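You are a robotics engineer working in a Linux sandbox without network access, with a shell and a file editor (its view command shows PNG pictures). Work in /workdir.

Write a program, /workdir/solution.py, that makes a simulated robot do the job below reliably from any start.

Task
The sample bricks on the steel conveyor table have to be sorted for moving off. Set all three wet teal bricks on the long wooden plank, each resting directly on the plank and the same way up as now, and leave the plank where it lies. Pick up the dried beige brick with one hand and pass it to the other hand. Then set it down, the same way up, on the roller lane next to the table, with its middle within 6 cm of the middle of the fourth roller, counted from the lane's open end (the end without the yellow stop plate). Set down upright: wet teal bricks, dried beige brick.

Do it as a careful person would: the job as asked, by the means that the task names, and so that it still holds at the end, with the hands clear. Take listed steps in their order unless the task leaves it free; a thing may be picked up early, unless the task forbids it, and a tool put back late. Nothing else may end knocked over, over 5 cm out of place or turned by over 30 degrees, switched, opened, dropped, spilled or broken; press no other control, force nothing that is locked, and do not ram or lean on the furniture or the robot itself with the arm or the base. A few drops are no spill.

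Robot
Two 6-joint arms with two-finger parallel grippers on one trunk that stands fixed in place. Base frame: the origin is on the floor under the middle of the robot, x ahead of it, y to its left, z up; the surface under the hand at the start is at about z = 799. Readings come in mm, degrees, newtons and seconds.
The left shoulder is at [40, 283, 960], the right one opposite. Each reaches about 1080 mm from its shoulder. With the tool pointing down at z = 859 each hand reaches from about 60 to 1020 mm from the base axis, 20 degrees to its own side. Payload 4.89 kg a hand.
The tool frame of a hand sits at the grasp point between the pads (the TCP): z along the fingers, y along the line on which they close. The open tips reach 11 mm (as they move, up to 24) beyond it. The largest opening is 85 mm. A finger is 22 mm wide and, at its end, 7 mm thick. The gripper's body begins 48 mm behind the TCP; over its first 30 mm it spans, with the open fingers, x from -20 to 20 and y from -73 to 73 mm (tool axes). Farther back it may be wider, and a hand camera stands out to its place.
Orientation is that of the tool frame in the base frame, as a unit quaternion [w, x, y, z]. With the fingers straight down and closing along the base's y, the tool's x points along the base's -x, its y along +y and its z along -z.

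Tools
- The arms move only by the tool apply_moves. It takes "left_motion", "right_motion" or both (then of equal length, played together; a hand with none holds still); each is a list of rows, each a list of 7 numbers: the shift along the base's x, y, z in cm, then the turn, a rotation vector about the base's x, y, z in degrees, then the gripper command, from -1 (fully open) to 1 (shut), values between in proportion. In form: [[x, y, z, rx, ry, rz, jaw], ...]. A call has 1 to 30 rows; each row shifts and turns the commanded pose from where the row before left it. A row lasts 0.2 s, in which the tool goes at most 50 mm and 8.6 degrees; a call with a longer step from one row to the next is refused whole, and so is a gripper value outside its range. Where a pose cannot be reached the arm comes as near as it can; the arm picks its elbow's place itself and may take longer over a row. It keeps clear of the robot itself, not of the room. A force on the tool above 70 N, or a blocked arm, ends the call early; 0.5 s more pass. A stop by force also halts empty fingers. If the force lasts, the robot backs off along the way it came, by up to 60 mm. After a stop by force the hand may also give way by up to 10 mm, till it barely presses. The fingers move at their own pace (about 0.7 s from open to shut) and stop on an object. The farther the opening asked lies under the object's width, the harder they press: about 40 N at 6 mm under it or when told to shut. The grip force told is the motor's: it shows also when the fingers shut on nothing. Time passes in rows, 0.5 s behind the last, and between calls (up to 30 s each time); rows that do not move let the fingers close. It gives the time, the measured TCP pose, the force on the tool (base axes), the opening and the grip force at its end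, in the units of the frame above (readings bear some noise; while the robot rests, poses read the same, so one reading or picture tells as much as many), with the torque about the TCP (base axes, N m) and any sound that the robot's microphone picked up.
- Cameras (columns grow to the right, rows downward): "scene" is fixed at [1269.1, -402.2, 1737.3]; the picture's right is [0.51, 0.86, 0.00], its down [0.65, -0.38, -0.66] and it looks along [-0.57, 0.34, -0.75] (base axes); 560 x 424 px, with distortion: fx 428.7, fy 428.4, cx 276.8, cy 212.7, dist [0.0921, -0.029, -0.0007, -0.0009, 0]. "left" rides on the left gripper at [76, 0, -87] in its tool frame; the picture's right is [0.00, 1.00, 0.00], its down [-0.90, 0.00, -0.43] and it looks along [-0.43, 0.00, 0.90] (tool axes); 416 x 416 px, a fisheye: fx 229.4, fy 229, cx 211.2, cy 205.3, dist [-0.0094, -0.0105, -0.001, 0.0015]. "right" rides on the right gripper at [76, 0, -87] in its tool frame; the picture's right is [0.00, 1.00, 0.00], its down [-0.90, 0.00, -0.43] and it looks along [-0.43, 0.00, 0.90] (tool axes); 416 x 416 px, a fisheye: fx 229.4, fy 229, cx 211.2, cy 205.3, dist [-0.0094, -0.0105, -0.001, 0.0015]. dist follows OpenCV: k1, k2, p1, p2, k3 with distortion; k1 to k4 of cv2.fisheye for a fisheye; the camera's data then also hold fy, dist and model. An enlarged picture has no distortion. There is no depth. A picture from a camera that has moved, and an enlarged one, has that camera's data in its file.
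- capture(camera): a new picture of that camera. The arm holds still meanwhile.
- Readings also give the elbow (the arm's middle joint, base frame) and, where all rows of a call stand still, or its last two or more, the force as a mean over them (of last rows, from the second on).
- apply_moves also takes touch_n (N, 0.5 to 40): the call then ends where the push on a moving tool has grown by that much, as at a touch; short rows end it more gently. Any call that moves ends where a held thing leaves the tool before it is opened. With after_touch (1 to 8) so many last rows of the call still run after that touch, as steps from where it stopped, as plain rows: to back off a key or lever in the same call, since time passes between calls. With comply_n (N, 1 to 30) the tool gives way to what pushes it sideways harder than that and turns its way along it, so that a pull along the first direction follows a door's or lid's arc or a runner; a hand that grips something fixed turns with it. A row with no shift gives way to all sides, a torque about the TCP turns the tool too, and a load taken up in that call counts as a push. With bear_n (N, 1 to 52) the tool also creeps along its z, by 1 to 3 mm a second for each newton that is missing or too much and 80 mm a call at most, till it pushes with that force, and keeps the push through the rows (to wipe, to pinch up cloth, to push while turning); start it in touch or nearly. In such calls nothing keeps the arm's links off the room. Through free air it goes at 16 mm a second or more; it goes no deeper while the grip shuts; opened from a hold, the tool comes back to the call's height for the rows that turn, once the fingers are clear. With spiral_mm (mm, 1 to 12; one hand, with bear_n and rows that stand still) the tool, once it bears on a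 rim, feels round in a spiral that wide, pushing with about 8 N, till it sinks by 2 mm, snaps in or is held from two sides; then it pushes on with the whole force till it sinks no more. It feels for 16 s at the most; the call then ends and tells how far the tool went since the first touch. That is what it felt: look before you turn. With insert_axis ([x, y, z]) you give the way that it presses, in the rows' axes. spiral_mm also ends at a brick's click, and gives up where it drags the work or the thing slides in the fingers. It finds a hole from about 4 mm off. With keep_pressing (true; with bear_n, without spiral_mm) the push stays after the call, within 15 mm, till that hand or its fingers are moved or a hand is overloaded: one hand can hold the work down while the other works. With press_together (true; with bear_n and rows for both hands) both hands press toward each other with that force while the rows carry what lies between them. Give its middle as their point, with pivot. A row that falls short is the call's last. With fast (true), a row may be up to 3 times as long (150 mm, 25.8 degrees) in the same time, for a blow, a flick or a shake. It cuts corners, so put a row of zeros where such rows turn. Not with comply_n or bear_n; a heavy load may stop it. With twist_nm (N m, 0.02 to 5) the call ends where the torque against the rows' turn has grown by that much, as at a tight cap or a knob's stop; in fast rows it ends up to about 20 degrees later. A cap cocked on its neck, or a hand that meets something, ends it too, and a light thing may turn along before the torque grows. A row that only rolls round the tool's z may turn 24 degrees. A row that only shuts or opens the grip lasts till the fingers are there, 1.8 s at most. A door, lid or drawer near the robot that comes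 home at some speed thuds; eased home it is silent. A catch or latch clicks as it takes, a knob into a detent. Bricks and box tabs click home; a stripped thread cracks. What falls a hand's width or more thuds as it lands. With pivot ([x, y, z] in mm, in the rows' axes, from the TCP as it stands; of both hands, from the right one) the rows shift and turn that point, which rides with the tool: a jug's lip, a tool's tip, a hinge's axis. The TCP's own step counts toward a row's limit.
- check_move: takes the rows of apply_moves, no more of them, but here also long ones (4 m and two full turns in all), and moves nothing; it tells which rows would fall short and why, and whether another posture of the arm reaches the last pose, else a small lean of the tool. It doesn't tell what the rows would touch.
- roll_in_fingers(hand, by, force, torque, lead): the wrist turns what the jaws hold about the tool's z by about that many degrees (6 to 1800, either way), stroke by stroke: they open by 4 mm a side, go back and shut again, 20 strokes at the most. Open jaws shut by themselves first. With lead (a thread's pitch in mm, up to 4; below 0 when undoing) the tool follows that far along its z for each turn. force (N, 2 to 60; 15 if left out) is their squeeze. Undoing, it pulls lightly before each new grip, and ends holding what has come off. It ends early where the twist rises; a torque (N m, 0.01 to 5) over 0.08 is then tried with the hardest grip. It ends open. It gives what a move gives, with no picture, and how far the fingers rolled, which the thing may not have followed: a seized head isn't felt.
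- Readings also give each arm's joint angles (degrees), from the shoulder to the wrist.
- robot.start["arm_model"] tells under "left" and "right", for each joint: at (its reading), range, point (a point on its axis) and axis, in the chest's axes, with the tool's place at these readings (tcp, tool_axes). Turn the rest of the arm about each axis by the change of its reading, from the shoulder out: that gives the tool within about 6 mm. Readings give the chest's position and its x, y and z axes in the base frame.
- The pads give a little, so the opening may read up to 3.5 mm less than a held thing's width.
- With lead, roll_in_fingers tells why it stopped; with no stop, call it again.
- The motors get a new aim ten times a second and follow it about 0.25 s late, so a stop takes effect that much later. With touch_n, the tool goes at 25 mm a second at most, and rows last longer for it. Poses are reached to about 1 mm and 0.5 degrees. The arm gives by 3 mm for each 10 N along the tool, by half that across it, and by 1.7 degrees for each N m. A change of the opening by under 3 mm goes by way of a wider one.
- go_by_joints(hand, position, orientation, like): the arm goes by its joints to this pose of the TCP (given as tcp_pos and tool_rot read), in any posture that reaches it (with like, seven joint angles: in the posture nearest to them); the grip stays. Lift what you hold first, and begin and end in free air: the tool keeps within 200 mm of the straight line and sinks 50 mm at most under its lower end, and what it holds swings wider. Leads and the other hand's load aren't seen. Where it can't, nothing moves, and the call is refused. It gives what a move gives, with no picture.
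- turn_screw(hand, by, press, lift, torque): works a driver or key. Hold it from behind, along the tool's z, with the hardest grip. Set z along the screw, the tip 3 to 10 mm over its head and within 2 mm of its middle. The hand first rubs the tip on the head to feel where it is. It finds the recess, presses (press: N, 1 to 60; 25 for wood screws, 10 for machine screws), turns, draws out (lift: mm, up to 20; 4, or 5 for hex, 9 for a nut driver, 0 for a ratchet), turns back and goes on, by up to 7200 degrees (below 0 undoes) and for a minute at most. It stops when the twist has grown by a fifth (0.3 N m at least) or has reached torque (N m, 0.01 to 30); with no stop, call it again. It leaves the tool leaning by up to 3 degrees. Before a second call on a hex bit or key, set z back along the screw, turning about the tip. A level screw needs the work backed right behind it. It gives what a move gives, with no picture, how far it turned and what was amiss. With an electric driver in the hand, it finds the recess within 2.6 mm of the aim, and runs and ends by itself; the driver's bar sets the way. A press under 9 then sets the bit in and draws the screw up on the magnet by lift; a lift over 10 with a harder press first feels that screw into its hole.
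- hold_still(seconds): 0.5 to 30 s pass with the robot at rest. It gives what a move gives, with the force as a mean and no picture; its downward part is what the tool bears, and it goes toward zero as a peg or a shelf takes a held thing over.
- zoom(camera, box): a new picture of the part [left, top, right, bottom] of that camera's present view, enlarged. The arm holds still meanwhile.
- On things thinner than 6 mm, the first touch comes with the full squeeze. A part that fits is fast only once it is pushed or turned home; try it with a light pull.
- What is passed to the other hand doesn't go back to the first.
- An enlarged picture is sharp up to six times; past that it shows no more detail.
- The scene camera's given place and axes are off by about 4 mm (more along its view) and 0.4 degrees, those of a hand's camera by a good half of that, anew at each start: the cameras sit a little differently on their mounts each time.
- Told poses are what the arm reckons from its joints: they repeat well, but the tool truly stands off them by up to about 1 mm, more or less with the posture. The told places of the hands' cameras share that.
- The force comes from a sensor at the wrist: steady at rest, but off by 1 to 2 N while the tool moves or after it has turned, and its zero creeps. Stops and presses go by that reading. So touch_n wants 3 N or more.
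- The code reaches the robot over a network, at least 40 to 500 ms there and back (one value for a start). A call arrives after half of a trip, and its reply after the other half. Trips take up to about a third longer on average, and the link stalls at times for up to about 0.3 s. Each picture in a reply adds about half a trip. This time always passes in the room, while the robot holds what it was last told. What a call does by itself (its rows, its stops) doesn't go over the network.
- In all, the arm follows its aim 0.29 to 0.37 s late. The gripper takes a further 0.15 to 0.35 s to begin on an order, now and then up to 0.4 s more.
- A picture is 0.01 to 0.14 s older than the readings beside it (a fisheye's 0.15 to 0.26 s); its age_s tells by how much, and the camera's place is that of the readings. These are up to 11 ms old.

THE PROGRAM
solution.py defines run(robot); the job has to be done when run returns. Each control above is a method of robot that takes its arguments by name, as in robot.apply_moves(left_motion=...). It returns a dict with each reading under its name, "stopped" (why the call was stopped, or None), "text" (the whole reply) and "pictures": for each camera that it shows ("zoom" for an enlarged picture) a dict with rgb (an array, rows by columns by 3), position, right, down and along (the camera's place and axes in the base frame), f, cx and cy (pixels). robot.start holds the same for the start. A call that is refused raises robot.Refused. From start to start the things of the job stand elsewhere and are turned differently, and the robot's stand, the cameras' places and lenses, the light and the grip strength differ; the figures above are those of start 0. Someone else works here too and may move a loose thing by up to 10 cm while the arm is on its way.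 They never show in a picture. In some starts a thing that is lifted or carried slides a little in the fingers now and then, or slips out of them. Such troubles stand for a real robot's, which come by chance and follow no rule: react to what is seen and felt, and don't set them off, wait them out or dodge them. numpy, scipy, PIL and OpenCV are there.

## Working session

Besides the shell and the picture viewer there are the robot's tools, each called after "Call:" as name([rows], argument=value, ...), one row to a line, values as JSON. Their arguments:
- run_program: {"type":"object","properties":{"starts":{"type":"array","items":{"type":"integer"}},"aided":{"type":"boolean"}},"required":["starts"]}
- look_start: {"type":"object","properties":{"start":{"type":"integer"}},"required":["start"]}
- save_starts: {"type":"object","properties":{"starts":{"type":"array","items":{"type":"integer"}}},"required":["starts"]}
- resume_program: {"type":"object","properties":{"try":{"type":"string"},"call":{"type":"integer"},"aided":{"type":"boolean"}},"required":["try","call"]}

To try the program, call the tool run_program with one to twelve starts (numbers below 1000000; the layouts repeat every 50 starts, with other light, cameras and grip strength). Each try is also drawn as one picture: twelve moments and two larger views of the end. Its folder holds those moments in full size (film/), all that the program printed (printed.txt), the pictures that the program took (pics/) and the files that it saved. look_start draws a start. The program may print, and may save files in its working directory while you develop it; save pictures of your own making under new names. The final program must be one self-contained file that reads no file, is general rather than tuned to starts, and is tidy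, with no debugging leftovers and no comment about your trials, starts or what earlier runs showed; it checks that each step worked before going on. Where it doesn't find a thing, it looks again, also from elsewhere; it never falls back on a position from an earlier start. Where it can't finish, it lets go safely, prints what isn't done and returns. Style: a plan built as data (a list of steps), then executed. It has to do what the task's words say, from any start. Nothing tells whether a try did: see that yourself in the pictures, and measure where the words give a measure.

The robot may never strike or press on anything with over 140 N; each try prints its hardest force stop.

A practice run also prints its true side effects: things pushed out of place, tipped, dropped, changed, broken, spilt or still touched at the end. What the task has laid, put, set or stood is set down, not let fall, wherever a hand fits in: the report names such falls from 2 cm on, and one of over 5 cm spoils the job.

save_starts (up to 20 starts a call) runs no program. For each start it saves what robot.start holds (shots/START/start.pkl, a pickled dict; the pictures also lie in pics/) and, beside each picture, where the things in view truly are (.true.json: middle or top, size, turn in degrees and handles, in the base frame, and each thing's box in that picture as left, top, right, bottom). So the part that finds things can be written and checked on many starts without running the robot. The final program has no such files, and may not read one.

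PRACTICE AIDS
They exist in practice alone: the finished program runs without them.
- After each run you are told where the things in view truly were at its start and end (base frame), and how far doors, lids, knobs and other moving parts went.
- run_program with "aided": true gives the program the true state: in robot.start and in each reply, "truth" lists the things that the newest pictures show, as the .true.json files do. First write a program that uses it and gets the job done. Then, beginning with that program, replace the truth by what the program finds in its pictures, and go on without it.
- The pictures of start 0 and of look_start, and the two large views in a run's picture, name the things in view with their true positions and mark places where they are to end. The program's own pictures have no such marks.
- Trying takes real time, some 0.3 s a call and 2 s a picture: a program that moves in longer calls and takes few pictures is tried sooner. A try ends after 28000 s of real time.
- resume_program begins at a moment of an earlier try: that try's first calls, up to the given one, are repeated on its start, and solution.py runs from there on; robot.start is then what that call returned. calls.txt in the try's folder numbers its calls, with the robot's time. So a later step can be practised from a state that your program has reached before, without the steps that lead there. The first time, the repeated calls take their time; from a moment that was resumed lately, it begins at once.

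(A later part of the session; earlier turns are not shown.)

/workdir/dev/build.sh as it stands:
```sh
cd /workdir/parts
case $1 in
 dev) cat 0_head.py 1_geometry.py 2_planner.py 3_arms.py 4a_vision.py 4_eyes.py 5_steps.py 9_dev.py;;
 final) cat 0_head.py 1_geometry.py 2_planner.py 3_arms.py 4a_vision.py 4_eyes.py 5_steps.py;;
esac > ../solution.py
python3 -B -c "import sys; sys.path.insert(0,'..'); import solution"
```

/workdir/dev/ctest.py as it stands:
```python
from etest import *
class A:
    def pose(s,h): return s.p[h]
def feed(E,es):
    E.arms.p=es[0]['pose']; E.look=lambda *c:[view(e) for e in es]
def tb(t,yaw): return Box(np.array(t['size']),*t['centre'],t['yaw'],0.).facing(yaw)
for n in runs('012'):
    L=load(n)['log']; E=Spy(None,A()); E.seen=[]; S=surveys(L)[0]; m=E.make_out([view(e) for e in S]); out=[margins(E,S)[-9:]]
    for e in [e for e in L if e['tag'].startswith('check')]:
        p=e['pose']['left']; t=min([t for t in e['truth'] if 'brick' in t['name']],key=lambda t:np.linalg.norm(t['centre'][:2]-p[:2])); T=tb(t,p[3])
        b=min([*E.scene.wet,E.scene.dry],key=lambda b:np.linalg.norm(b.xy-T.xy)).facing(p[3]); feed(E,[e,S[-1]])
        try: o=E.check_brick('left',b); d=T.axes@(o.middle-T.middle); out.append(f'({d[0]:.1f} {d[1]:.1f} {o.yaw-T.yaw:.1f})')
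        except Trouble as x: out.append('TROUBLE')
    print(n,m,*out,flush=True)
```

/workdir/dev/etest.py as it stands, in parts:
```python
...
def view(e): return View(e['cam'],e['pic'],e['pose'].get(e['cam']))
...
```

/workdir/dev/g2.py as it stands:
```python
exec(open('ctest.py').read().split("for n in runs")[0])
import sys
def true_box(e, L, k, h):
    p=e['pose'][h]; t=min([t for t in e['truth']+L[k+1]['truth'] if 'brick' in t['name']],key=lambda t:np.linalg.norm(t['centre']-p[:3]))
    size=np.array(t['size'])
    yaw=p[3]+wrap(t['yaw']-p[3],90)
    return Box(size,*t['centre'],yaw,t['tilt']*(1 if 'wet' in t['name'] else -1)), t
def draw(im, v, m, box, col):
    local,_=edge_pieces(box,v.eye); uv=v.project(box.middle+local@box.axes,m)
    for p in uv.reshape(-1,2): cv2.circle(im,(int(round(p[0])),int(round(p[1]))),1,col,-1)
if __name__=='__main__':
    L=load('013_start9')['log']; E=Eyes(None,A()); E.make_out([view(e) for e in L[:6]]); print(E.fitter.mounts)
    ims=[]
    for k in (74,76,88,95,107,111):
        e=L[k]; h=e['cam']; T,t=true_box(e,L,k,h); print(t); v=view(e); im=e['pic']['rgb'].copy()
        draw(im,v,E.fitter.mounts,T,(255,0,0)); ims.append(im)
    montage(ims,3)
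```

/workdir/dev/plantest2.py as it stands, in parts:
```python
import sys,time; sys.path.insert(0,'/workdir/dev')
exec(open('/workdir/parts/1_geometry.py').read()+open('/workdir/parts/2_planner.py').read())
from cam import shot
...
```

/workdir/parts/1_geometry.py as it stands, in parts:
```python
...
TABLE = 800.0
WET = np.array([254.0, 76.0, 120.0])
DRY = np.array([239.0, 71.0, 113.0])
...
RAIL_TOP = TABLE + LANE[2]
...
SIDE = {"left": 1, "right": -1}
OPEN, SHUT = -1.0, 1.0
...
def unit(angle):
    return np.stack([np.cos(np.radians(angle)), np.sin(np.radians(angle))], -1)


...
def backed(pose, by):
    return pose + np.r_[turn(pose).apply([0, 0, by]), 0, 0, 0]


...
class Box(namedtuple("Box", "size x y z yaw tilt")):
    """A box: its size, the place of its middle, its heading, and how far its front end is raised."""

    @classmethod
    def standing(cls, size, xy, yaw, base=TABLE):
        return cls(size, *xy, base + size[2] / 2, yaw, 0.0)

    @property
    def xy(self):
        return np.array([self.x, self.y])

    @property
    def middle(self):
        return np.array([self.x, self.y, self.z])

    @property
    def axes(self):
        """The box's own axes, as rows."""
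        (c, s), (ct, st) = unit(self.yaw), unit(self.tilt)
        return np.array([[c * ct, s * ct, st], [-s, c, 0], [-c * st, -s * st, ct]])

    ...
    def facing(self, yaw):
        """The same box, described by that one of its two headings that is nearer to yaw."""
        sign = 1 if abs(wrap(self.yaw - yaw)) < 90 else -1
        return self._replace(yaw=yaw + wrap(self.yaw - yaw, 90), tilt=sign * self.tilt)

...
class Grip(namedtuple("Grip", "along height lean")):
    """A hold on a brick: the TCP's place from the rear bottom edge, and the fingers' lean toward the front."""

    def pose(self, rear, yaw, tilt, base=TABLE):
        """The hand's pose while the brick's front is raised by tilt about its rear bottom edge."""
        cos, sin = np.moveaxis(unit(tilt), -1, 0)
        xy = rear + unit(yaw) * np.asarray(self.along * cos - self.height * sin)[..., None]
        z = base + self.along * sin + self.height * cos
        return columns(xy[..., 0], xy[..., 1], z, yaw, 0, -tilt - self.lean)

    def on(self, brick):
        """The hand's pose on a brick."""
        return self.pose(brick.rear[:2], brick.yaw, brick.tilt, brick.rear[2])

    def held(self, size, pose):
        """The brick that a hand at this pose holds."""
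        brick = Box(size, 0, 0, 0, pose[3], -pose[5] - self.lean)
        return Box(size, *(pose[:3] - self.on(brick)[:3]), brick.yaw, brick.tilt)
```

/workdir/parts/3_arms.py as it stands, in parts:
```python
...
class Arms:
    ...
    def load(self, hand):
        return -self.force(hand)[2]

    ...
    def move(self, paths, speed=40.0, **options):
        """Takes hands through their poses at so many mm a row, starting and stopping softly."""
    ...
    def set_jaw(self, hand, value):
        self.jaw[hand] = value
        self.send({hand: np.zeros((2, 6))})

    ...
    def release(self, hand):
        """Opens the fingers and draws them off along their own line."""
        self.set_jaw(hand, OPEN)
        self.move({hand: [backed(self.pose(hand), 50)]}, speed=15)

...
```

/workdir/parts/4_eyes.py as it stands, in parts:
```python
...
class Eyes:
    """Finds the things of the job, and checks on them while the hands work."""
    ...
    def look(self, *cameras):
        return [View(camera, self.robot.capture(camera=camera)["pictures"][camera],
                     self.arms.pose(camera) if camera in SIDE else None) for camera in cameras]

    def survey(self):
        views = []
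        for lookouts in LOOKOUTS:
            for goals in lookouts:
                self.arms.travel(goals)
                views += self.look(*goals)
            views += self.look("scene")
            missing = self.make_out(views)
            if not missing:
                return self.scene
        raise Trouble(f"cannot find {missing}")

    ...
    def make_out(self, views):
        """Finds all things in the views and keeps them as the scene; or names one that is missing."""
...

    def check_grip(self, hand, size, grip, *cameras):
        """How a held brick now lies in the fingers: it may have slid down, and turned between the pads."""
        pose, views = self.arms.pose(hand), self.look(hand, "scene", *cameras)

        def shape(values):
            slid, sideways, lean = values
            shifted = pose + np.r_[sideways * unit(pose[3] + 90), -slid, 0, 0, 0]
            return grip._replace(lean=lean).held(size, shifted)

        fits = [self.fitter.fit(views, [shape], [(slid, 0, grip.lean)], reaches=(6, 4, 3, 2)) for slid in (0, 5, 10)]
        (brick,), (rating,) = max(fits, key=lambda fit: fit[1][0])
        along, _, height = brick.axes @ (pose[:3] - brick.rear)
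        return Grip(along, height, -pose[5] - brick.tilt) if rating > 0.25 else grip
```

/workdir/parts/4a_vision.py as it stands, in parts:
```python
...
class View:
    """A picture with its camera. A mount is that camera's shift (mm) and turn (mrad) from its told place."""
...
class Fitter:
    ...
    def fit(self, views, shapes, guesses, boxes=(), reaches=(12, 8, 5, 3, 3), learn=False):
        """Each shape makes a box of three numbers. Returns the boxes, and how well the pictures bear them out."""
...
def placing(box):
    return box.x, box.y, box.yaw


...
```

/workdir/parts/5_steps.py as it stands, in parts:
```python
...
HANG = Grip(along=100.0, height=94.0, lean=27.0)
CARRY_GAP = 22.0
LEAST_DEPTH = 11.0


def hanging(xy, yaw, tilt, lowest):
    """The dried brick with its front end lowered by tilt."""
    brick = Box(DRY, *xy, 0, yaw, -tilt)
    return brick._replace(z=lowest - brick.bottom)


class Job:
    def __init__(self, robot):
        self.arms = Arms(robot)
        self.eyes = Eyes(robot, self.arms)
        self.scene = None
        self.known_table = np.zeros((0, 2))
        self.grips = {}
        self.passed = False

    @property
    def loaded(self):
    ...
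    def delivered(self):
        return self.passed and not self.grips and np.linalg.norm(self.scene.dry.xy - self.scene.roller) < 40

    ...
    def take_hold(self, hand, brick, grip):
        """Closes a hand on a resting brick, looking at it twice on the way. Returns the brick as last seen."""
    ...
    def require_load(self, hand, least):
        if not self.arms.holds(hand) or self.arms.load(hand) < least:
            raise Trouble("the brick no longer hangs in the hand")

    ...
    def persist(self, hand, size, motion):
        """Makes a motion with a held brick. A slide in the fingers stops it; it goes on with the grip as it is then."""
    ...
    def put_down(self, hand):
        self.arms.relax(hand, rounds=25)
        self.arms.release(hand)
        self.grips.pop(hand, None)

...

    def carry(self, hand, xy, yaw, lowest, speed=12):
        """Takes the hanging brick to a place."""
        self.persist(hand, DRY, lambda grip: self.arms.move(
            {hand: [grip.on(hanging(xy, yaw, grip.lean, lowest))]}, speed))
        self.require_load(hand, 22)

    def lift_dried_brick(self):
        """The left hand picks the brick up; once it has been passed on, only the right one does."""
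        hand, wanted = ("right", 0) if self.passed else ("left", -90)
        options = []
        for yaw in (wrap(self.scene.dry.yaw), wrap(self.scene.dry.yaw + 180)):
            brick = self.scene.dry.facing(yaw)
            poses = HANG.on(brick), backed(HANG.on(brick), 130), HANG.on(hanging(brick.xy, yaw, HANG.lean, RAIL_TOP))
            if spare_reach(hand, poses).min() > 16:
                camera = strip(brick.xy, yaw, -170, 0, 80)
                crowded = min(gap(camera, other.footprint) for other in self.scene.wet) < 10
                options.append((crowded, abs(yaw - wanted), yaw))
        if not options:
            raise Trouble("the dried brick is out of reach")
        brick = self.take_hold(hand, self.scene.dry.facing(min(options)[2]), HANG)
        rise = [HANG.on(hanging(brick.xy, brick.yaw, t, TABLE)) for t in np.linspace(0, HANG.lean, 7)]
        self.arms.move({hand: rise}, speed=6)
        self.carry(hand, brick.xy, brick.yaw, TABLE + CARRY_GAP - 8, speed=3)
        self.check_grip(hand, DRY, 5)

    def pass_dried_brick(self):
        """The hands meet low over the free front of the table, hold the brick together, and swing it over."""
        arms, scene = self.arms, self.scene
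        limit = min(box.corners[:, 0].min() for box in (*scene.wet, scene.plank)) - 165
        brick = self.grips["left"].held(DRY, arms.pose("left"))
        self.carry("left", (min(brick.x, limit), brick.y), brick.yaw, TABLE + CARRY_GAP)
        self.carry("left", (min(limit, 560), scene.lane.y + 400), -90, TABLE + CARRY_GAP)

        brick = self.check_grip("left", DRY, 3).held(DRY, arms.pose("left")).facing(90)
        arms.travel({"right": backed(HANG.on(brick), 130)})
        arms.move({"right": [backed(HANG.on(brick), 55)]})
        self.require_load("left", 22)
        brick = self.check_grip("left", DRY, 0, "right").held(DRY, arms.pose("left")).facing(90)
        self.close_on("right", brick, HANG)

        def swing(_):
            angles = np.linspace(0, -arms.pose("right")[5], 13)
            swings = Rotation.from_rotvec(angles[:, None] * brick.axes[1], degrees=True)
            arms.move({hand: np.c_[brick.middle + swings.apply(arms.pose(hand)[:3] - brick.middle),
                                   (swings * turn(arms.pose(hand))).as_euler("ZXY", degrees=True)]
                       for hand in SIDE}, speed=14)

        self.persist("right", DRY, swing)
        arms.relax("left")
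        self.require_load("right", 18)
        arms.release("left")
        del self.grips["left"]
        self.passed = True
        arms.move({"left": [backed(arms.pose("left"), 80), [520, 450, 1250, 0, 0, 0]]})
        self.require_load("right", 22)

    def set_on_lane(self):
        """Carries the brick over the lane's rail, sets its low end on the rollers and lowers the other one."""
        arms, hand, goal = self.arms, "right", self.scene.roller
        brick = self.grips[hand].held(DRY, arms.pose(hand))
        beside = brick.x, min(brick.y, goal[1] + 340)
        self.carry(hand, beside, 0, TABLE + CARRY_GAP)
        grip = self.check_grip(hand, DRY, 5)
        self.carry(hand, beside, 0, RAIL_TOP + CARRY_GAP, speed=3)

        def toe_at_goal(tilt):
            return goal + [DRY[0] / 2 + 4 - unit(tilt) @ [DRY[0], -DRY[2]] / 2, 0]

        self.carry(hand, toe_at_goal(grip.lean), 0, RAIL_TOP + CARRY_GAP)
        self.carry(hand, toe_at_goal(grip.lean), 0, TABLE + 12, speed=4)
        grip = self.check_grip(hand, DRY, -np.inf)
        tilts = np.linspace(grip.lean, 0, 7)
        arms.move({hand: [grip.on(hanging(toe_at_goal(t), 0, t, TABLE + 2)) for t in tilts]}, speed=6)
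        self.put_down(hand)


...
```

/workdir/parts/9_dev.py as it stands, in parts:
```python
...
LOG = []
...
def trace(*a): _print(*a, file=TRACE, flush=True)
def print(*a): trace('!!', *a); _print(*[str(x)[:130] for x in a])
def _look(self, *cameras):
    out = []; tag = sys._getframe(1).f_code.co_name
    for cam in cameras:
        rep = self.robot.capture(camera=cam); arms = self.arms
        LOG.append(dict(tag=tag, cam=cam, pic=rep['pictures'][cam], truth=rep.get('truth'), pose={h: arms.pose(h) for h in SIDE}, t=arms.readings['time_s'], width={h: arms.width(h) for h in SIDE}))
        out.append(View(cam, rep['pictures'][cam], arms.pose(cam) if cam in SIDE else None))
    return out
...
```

```bash
cd /workdir; python3 - <<'E'
p='parts/4_eyes.py'; s=open(p).read()
i=s.index("    def check_grip(self, hand, size, grip, *cameras):")
s=s[:i]+'''    def check_grip(self, hand, size, grip, *cameras):
        """How a held brick now lies in the fingers: it may have slid down, and turned between the pads."""
        pose, views = self.arms.pose(hand), self.look(hand, "scene", *cameras)

        def shape(values):
            return Grip(*values).held(size, pose)

        def ranked(guesses, reaches):
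            fits = [self.fitter.fit(views, [shape], [guess], reaches=reaches) for guess in guesses]
            return sorted(((rating, Grip.of(brick, pose)) for (brick,), (rating,) in fits), key=lambda fit: -fit[0])

        down = shape(grip).axes[[0, 2], 2]
        guesses = [grip + np.r_[slid * down + [along, 0], lean]
                   for slid, along, lean in itertools.product(range(0, 30, 3), (-4, 0, 4), (-7, -3.5, 0, 3.5))]
        rating, seen = ranked([guess for _, guess in ranked(guesses, ())[:8]], (6, 4, 3, 2, 2))[0]
        return seen if rating > 0.4 else grip
'''
open(p,'w').write(s)
p='parts/1_geometry.py'; s=open(p).read()
s=s.replace('''    def pose(self, rear, yaw, tilt, base=TABLE):
        """The hand's pose while''','''    @classmethod
    def of(cls, brick, pose):
        """The hold that a hand at this pose has on a brick."""
        along, _, height = brick.axes @ (pose[:3] - brick.rear)
        return cls(along, height, -pose[5] - brick.tilt)

    def pose(self, rear, yaw, tilt, base=TABLE):
        """The hand's pose while''')
open(p,'w').write(s)
E
cd dev; cat > g4.py <<'E'
from g2 import *
for n in sys.argv[1:]:
    L=load(n)['log']; E=Eyes(None,A()); E.make_out([view(e) for e in L[:6]]); out=[]
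    for k,e in enumerate(L):
        if e['tag'] in('plank','held','check_grip') and e['cam']!='scene':
            h=e['cam']; es=[e,L[k+1]]
            if e['width'][h]>80: 
                h='left'; es=[L[k-2],L[k-1],e] if e['tag']=='check_grip' else [e,L[k+1]]
            if len(L)<=k+1: continue
            T,t=true_box(e,L,k,h); p=e['pose'][h]; tg=Grip.of(T,p)
            g=Grip(round(tg.along/6)*6.,95.,0.) if 'wet' in t['name'] else Grip(100.,94.,27.)
            feed(E,es); rs=[]; fit=E.fitter.fit
            def spy(*a,**kw):
                o=fit(*a,**kw)
                if kw['reaches']: rs.append(o[1][0])
                return o
            E.fitter.fit=spy; t0=time.time(); o=E.check_grip(h,WET if 'wet' in t['name'] else DRY,g); E.fitter.fit=fit
            print(n,t['name'][:3],h[0],len(es),np.array(tg),'err',np.array(o)-tg,'KEPT' if o is g else '',f'r{max(rs):.2f} {time.time()-t0:.1f}s',flush=True)
E
export OMP_NUM_THREADS=1 OPENBLAS_NUM_THREADS=1; (python3 g4.py 013_start9 > /tmp/1 &  python3 g4.py 013_start14 > /tmp/2; wait); cat /tmp/1 /tmp/2
```

```text
013_start9 wet l 2 [202.7 103.7   1.8] err [-2.9 -0.2  0.1]  r0.74 0.4s
013_start9 wet l 2 [202.3 107.4   3.6] err [-2.2 -1.2 -0. ]  r0.69 0.4s
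013_start9 wet l 2 [181.5 100.6   1.7] err [-1.9 -0.4  0.3]  r0.77 0.4s
013_start9 wet l 2 [183.7 107.3   4. ] err [-2.1 -0.3  0.9]  r0.69 0.4s
013_start9 wet l 2 [202.  100.2   1.6] err [-3.3  0.1  0.4]  r0.74 0.3s
013_start9 wet l 2 [201.4 104.1   2.9] err [-0.3 -0.  -0. ]  r0.82 0.3s
013_start9 wet l 2 [202.8 105.7   3.9] err [-2.2  0.   0.2]  r0.76 0.4s
013_start9 wet l 2 [203.8 110.9   5.4] err [-2.1 -1.  -0.4]  r0.82 0.4s
013_start9 wet l 2 [201.9 101.    1.6] err [-3.  -1.4 -0.1]  r0.76 0.4s
013_start9 dri l 2 [101.1 100.3  22.9] err [-0.  -1.1  0.3]  r0.68 0.4s
013_start9 dri l 2 [ 94.3 121.7  19.8] err [-0.2 -0.2  0.3]  r0.76 0.4s
013_start9 dri l 2 [ 97.6 111.   21.8] err [ 1.  -0.6 -0.1]  r0.65 0.4s
013_start9 dri l 2 [ 96.7 111.4  22. ] err [ 1.6 -0.2 -0.5]  r0.65 0.4s
013_start9 dri l 2 [ 96.8 111.2  22. ] err [ 1.7 -0.3 -0.5]  r0.68 0.4s
013_start9 dri l 3 [ 96.8 111.2  22. ] err [ 1.6 -0.  -0.2]  r0.75 0.6s
013_start9 dri r 2 [ 89.  109.9  30.1] err [-1.7 -1.9  0.4]  r0.75 0.4s
013_start9 dri r 2 [102.6 102.8  21.1] err [ 0.2 -2.1  2. ]  r0.65 0.4s
013_start9 dri r 2 [102.9 103.7  20.8] err [-0.5  0.2 -0. ]  r0.74 0.4s
013_start9 dri r 2 [ 99.4 116.6  19. ] err [-2.1  0.5 -0.2]  r0.73 0.4s
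013_start14 wet l 2 [213.6 101.9   2.2] err [ 2.1 -3.7 -1.7]  r0.71 0.4s
013_start14 wet l 2 [214.9 103.2  -0.3] err [-3.4 -1.2  0.1]  r0.75 0.4s
013_start14 wet l 2 [215.  105.2   0.8] err [-3.2 -1.3  0. ]  r0.71 0.4s
013_start14 wet l 2 [215.2 105.1   0.8] err [-1.4 -0.7  0.5]  r0.78 0.3s
013_start14 wet l 2 [211.2  96.2   0.1] err [ 0.6 -1.2 -0.1]  r0.77 0.3s
013_start14 wet l 2 [211.9  98.3   1.1] err [-0.1 -2.7 -0.8]  r0.69 0.3s
013_start14 dri l 2 [99.7 95.7 24.9] err [ 0.9 -1.8 -0.2]  r0.68 0.4s
013_start14 dri l 2 [101.9  92.2  24.7] err [-0.2 -0.4  0.1]  r0.70 0.4s
013_start14 dri l 2 [ 96.8 100.2  25.1] err [ 0.8 -1.5 -0.2]  r0.77 0.4s
013_start14 dri l 2 [ 97.4 101.   25.1] err [-0.5 -2.4 -0.1]  r0.76 0.4s
013_start14 dri l 3 [ 96.5 100.6  25.1] err [-0.1 -1.9  0.1]  r0.80 0.6s
013_start14 dri r 2 [102.8  92.1  20.9] err [ 3.2 -0.5 -0.7]  r0.73 0.4s
013_start14 dri r 2 [ 99.9 102.1  20.2] err [1.9 0.4 0.7]  r0.79 0.4s
013_start14 dri r 2 [ 98.9 102.   20.9] err [ 2.5 -0.7 -0.4]  r0.65 0.4s
```

```bash
cd /workdir; for r in runs/011_* runs/010_* runs/009_*; do echo $r $(grep -o ' g [0-9.]*' $r/printed.txt | sort | uniq -c | sort -rn | head -2); done; head -c 1500 runs/011_start5/printed.txt
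```

```text
runs/011_start14 18 g 31.8 15 g 31.9
runs/011_start2 9 g 27.6 8 g 27.9
runs/011_start22 11 g 31.7 9 g 31.8
runs/011_start5 10 g 25.7 8 g 25.8
runs/011_start6 10 g 27.0 10 g 26.9
runs/011_start9 4 g 22.8 3 g 22.7
runs/010_start3 10 g 20.7 9 g 20.3
runs/009_start1 4 g 19.5 3 g 19.9
   survey [('dri', 678.0, 717.0, 856.0, 124.0, 0), ('wet', 611.0, 358.0, 860.0, -23.0, 0), ('wet', 634.0, 122.0, 860.0, 168.0, 0), ('wet', 730.0, -70.0, 860.0, -6.0, 0), ('woo', 955.0, 300.0, 811.0, 0.0, 0)] [ 657. -330.]
20 close_on:469 l [688.9 324.4 897.5 -23.3  -0.4   0.2] F [-0.5  1.4  1. ] M [-0.83, 0.03, 0.15] w 75.9 g 26.1 | [611.0, 358.0, 860.0] y-23.0 t0 in [-84.7   0.3 -37.7] 
24 load_wet_:491 l [660.5 338.2 949.4 -22.8  -0.1 -13.9] F [ -2.3   1.  -25.9] M [0.1, 0.07, -0.01] w 75.9 g 25.4 | [594.0, 366.0, 891.0] y-23.0 t15 in [-84.    0.  -39.4] 
27 load_wet_:494 l [678.4 406.7 949.    0.3   0.3 -13.9] F [  2.4  -0.8 -20.4] M [-0.1, 0.21, 0.03] w 75.9 g 26.1 | [606.0, 407.0, 890.0] y0.0 t14 in [-84.4   0.3 -39.9] 
34 load_wet_:498 l [957.1 407.6 974.2  -0.2   0.  -24.6] F [ -4.    0.2 -26.3] M [-0.14, 0.41, -0.07] w 75.9 g 26.0 | [894.0, 408.0, 904.0] y0.0 t23 in [-86.6   0.1 -37.6] 
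37 load_wet_:500 l [1016.4  407.8  925.5   -0.2   -0.1  -22. ] F [ -5.7  -0.9 -17.2] M [0.01, 0.52, 0.02] w 75.9 g 26.2 | [934.0, 408.0, 882.0] y0.0 t0 in [-92.7  -0.1  -9.4] 
39 relax:377 l [1017.   407.7  924.5   -0.1   -0.1  -22.5] F [ 3.1 -0.3 -9.9] M [0.15, 0.35, 0.07] w 75.9 g 26.1 | [934.0, 408.0, 882.0] y0.0 t0 in [-92.9   0.2  -7.5] 
40 relax:377 l [1016.9  407.7  924.5   -0.2    0.   -22.8] F [ 0.1 -2.  -0.7] M [-0.46, 0.35, -0.09] w 75.9 g 25.8 | [934.0, 408.0, 882.0] y0.0 t0 in [-92.9  -0.1  -7. ] 
   survey [('dri', 678.0, 717.0, 856.0, 124.0, 0), ('wet', 634.0, 122.0, 860
```

```bash
cd /workdir; python3 - <<'E'
p='parts/4_eyes.py'; s=open(p).read()
s=s.replace('''        return [View(camera, self.robot.capture(camera=camera)["pictures"][camera],
                     self.arms.pose(camera) if camera in SIDE else None) for camera in cameras]
''','''        views = []
        for camera in cameras:
            reply = self.robot.capture(camera=camera)
            self.arms.readings.update(reply)
            views.append(View(camera, reply["pictures"][camera], self.arms.pose(camera) if camera in SIDE else None))
        return views
''')
s=s.replace('''        pose, views = self.arms.pose(hand), self.look(hand, "scene", *cameras)
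''','''        views = self.look("scene", *cameras, hand)
        pose = self.arms.pose(hand)
''')
open(p,'w').write(s)
p='parts/9_dev.py'; s=open(p).read()
s=s.replace("rep = self.robot.capture(camera=cam); arms = self.arms\n","rep = self.robot.capture(camera=cam); arms = self.arms; arms.readings.update(rep)\n        if not LOG: trace(list(rep))\n")
open(p,'w').write(s)

p='parts/5_steps.py'; s=open(p).read()
s=s.replace('''        self.passed = False

''','''        self.passed = self.set_down = False

''')
s=s.replace("return self.passed and not self.grips and np.linalg","return self.set_down and np.linalg")
a=s.index("    def carry(self"); b=s.index("    def lift_dried_brick")
s=s[:a]+'''    def carry(self, hand, xy, yaw, lowest, least_depth, speed=12):
        """Takes the hanging brick to a place, and looks at the grip after each leg of the way."""
        brick = self.grips[hand].held(DRY, self.arms.pose(hand))
        legs = math.ceil(np.linalg.norm(np.r_[xy - brick.xy, 4 * (yaw - brick.yaw), 1]) / 320)
        for *place, heading in np.linspace(placing(brick), [*xy, yaw], legs + 1)[1:]:
            self.persist(hand, DRY, lambda grip: self.arms.move(
                {hand: [grip.on(hanging(place, heading, grip.lean, lowest))]}, speed))
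            self.require_load(hand, 22)
            self.check_grip(hand, DRY, least_depth)

'''+s[b:]
s=s.replace('''        brick = self.take_hold(hand, self.scene.dry.facing(min(options)[2]), HANG)
        rise = [HANG.on(hanging(brick.xy, brick.yaw, t, TABLE)) for t in np.linspace(0, HANG.lean, 7)]
        self.arms.move({hand: rise}, speed=6)
        self.carry(hand, brick.xy, brick.yaw, TABLE + CARRY_GAP - 8, speed=3)
        self.check_grip(hand, DRY, 5)
''','''        self.set_down = False
        brick = self.take_hold(hand, self.scene.dry.facing(min(options)[2]), HANG)
        rise = [HANG.on(hanging(brick.xy, brick.yaw, t, TABLE + LIFT_SAG)) for t in np.linspace(0, HANG.lean, 7)]
        self.arms.move({hand: rise}, speed=6)
        self.carry(hand, brick.xy, brick.yaw, TABLE + CARRY_GAP, 0, speed=3)
''')
s=s.replace('''        self.carry("left", (min(brick.x, limit), brick.y), brick.yaw, TABLE + CARRY_GAP)
        self.carry("left", (min(limit, 560), scene.lane.y + 400), -90, TABLE + CARRY_GAP)

        brick = self.check_grip("left", DRY, 3).held(DRY, arms.pose("left")).facing(90)
''','''        self.carry("left", (min(brick.x, limit), brick.y), brick.yaw, TABLE + CARRY_GAP, 3)
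        self.carry("left", (min(limit, 560), scene.lane.y + 400), -90, RAIL_TOP, 3)

        brick = self.grips["left"].held(DRY, arms.pose("left")).facing(90)
''')
s=s.replace('''        brick = self.check_grip("left", DRY, 0, "right")''','''        brick = self.check_grip("left", DRY, -3, "right")''')
s=s.replace('''            arms.move({hand: np.c_[brick.middle + swings.apply(arms.pose(hand)[:3] - brick.middle),
''','''            arms.move({hand: np.c_[brick.middle + swings.apply(arms.pose(hand)[:3] - brick.middle) + angles[:, None] / 50 * [0, 0, SWING_SAG[hand]],
''')
s=s.replace('''        arms.release("left")
        del self.grips["left"]
        self.passed = True
        arms.move({"left": [backed(arms.pose("left"), 80), [520, 450, 1250, 0, 0, 0]]})
        self.require_load("right", 22)
''','''        arms.set_jaw("left", OPEN)
        del self.grips["left"]
        self.require_load("right", 22)
        self.passed = True
        clear = backed(arms.pose("left"), 130)
        self.persist("right", DRY, lambda _: arms.move({"left": [clear]}, speed=15))
        self.persist("right", DRY, lambda _: arms.move({"left": [[520, 450, 1250, 0, 0, 0]]}))
        self.check_grip("right", DRY, 0)
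''')
s=s.replace('''        self.carry(hand, beside, 0, TABLE + CARRY_GAP)
        grip = self.check_grip(hand, DRY, 5)
        self.carry(hand, beside, 0, RAIL_TOP + CARRY_GAP, speed=3)

        def toe_at_goal(tilt):
            return goal + [DRY[0] / 2 + 4 - unit(tilt) @ [DRY[0], -DRY[2]] / 2, 0]

        self.carry(hand, toe_at_goal(grip.lean), 0, RAIL_TOP + CARRY_GAP)
        self.carry(hand, toe_at_goal(grip.lean), 0, TABLE + 12, speed=4)
        grip = self.check_grip(hand, DRY, -np.inf)
        tilts''','''        self.carry(hand, beside, 0, RAIL_TOP, 0)
        self.carry(hand, (beside[0], min(brick.y, goal[1] + 250)), 0, RAIL_TOP + CARRY_GAP, 6)

        def toe_at_goal(tilt):
            return goal + [DRY[0] / 2 + 4 - unit(tilt) @ [DRY[0], -DRY[2]] / 2, 0]

        self.carry(hand, toe_at_goal(self.grips[hand].lean), 0, RAIL_TOP + CARRY_GAP, -np.inf)
        self.carry(hand, toe_at_goal(self.grips[hand].lean), 0, TABLE + 12, -np.inf, speed=4)
        grip = self.grips[hand]
        tilts''')
s=s.replace('''speed=6)
        self.put_down(hand)


Step''','''speed=6)
        self.put_down(hand)
        self.set_down = True


Step''')
s=s.replace("LEAST_DEPTH = 11.0\n","LEAST_DEPTH = 11.0\nLIFT_SAG = 6.0\nSWING_SAG = {'left': -3, 'right': 5}\n")
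open(p,'w').write(s)
E
sh dev/build.sh dev; sed -n '/the dried brick$/,/^Step/p' parts/5_steps.py
cd dev; python3 - <<'E'
import glob,json
for d in sorted(glob.glob('/workdir/shots/*'),key=lambda d:int(d.split('/')[-1]))[:2]:
    f=glob.glob(d+'/pics/*scene.true.json'); print(d, open(f[0]).read()[:1500] if f else None)
E
```

```text
    # -- the dried brick

    def carry(self, hand, xy, yaw, lowest, least_depth, speed=12):
        """Takes the hanging brick to a place, and looks at the grip after each leg of the way."""
        brick = self.grips[hand].held(DRY, self.arms.pose(hand))
        legs = math.ceil(np.linalg.norm(np.r_[xy - brick.xy, 4 * (yaw - brick.yaw), 1]) / 320)
        for *place, heading in np.linspace(placing(brick), [*xy, yaw], legs + 1)[1:]:
            self.persist(hand, DRY, lambda grip: self.arms.move(
                {hand: [grip.on(hanging(place, heading, grip.lean, lowest))]}, speed))
            self.require_load(hand, 22)
            self.check_grip(hand, DRY, least_depth)

    def lift_dried_brick(self):
        """The left hand picks the brick up; once it has been passed on, only the right one does."""
        hand, wanted = ("right", 0) if self.passed else ("left", -90)
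        options = []
        for yaw in (wrap(self.scene.dry.yaw), wrap(self.scene.dry.yaw + 180)):
            brick = self.scene.dry.facing(yaw)
            poses = HANG.on(brick), backed(HANG.on(brick), 130), HANG.on(hanging(brick.xy, yaw, HANG.lean, RAIL_TOP))
            if spare_reach(hand, poses).min() > 16:
                camera = strip(brick.xy, yaw, -170, 0, 80)
                crowded = min(gap(camera, other.footprint) for other in self.scene.wet) < 10
                options.append((crowded, abs(yaw - wanted), yaw))
        if not options:
            raise Trouble("the dried brick is out of reach")
        self.set_down = False
        brick = self.take_hold(hand, self.scene.dry.facing(min(options)[2]), HANG)
        rise = [HANG.on(hanging(brick.xy, brick.yaw, t, TABLE + LIFT_SAG)) for t in np.linspace(0, HANG.lean, 7)]
        self.arms.move({hand: rise}, speed=6)
        self.carry(hand, brick.xy, brick.yaw, TABLE + CARRY_GAP, 0, speed=3)

    def pass_dried_brick(self):
        """The hands meet low over the free front of the table, hold the brick together, and swing it over."""
        arms, scene = self.arms, self.scene
        limit = min(box.corners[:, 0].min() for box in (*scene.wet, scene.plank)) - 165
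        brick = self.grips["left"].held(DRY, arms.pose("left"))
        self.carry("left", (min(brick.x, limit), brick.y), brick.yaw, TABLE + CARRY_GAP, 3)
        self.carry("left", (min(limit, 560), scene.lane.y + 400), -90, RAIL_TOP, 3)

        brick = self.grips["left"].held(DRY, arms.pose("left")).facing(90)
        arms.travel({"right": backed(HANG.on(brick), 130)})
        arms.move({"right": [backed(HANG.on(brick), 55)]})
        self.require_load("left", 22)
        brick = self.check_grip("left", DRY, -3, "right").held(DRY, arms.pose("left")).facing(90)
        self.close_on("right", brick, HANG)

        def swing(_):
            angles = np.linspace(0, -arms.pose("right")[5], 13)
            swings = Rotation.from_rotvec(angles[:, None] * brick.axes[1], degrees=True)
            arms.move({hand: np.c_[brick.middle + swings.apply(arms.pose(hand)[:3] - brick.middle) + angles[:, None] / 50 * [0, 0, SWING_SAG[hand]],
                                   (swings * turn(arms.pose(hand))).as_euler("ZXY", degrees=True)]
                       for hand in SIDE}, speed=14)

        self.persist("right", DRY, swing)
        arms.relax("left")
        self.require_load("right", 18)
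        arms.set_jaw("left", OPEN)
        del self.grips["left"]
        self.require_load("right", 22)
        self.passed = True
        clear = backed(arms.pose("left"), 130)
        self.persist("right", DRY, lambda _: arms.move({"left": [clear]}, speed=15))
        self.persist("right", DRY, lambda _: arms.move({"left": [[520, 450, 1250, 0, 0, 0]]}))
        self.check_grip("right", DRY, 0)

    def set_on_lane(self):
        """Carries the brick over the lane's rail, sets its low end on the rollers and lowers the other one."""
        arms, hand, goal = self.arms, "right", self.scene.roller
        brick = self.grips[hand].held(DRY, arms.pose(hand))
        beside = brick.x, min(brick.y, goal[1] + 340)
        self.carry(hand, beside, 0, RAIL_TOP, 0)
        self.carry(hand, (beside[0], min(brick.y, goal[1] + 250)), 0, RAIL_TOP + CARRY_GAP, 6)

        def toe_at_goal(tilt):
            return goal + [DRY[0] / 2 + 4 - unit(tilt) @ [DRY[0], -DRY[2]] / 2, 0]

        self.carry(hand, toe_at_goal(self.grips[hand].lean), 0, RAIL_TOP + CARRY_GAP, -np.inf)
        self.carry(hand, toe_at_goal(self.grips[hand].lean), 0, TABLE + 12, -np.inf, speed=4)
        grip = self.grips[hand]
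        tilts = np.linspace(grip.lean, 0, 7)
        arms.move({hand: [grip.on(hanging(toe_at_goal(t), 0, t, TABLE + 2)) for t in tilts]}, speed=6)
        self.put_down(hand)
        self.set_down = True


Step = namedtuple("Step", "what action is_done")
/workdir/shots/0 {"time_s": 0.0, "things": [{"name": "wet brick", "centre": [581.0, 338.0, 860.0], "size": [254.0, 76.0, 120.0], "yaw": -167.0, "tilt": 0, "foot_top_z": [800.0, 920.0], "box": [329, 122, 419, 205]}, {"name": "wooden plank", "centre": [889.0, 250.0, 811.0], "size": [160.0, 740.0, 22.0], "yaw": 0.0, "tilt": 0, "foot_top_z": [800.0, 822.0], "box": [279, 186, 535, 356]}, {"name": "wet brick", "centre": [630.0, -90.0, 860.0], "size": [254.0, 76.0, 120.0], "yaw": -177.0, "tilt": 0, "foot_top_z": [800.0, 920.0], "box": [215, 179, 293, 284]}, {"name": "wet brick", "centre": [537.0, 87.0, 860.0], "size": [254.0, 76.0, 120.0], "yaw": -27.0, "tilt": 0, "foot_top_z": [800.0, 920.0], "box": [275, 139, 312, 232]}, {"name": "dried brick", "centre": [528.0, 605.0, 856.0], "size": [239.0, 71.0, 113.0], "yaw": 77.0, "tilt": 0, "foot_top_z": [800.0, 913.0], "box": [383, 98, 470, 152]}, {"name": "roller lane", "top": [520.0, -380.0, 800.0], "size": [300.0, 200.0], "yaw": -90.0}, {"name": "fourth lane roller", "centre": [557.0, -380.0, 780.0], "moves": "turns", "axis": [0.0, 1.0, 0.0], "pivot": [557.0, -380.0, 780.0], "now": 0.0, "shut_open": [0.0, 360.0], "box": [74, 243, 202, 309]}, {"name": "fifth lane roller", "centre": [601.0, -380.0, 780.0], "moves": "turns", "axis": [0.0, 1.0, 0.0], "pivot": [601.0, -380.0, 780.0], "now": 0.0, "shut_open": [0.0, 360.0], "box": [78, 254, 209, 324]}, {"name": "third lane roller", "centre": [513.0, -380.0, 780.0], "moves": "turns", "axis": [0.0, 1.0, 0.0], "pi
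/workdir/shots/1 {"time_s": 0.0, "things": [{"name": "wet brick", "centre": [535.0, 350.0, 860.0], "size": [254.0, 76.0, 120.0], "yaw": 0.0, "tilt": 0, "foot_top_z": [800.0, 920.0], "box": [337, 118, 404, 217]}, {"name": "wooden plank", "centre": [795.0, 300.0, 811.0], "size": [160.0, 740.0, 22.0], "yaw": 0.0, "tilt": 0, "foot_top_z": [800.0, 822.0], "box": [237, 202, 527, 325]}, {"name": "wet brick", "centre": [535.0, -10.0, 860.0], "size": [254.0, 76.0, 120.0], "yaw": 0.0, "tilt": 0, "foot_top_z": [800.0, 920.0], "box": [218, 142, 269, 246]}, {"name": "wet brick", "centre": [549.0, 188.0, 860.0], "size": [254.0, 76.0, 120.0], "yaw": -20.0, "tilt": 0, "foot_top_z": [800.0, 920.0], "box": [297, 133, 331, 233]}, {"name": "dried brick", "centre": [598.0, 611.0, 856.0], "size": [239.0, 71.0, 113.0], "yaw": 117.0, "tilt": 0, "foot_top_z": [800.0, 913.0], "box": [421, 122, 508, 206]}, {"name": "roller lane", "top": [570.0, -330.0, 800.0], "size": [300.0, 200.0], "yaw": -90.0}, {"name": "second lane roller", "centre": [519.0, -330.0, 780.0], "moves": "turns", "axis": [0.0, 1.0, 0.0], "pivot": [519.0, -330.0, 780.0], "now": 0.0, "shut_open": [0.0, 360.0], "box": [66, 211, 190, 250]}, {"name": "first lane roller", "centre": [475.0, -330.0, 780.0], "moves": "turns", "axis": [0.0, 1.0, 0.0], "pivot": [475.0, -330.0, 780.0], "now": 0.0, "shut_open": [0.0, 360.0], "box": [66, 199, 188, 236]}, {"name": "third lane roller", "centre": [563.0, -330.0, 780.0], "moves": "turns", "axis": [0.0, 1.0, 0.0], "pivot
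```

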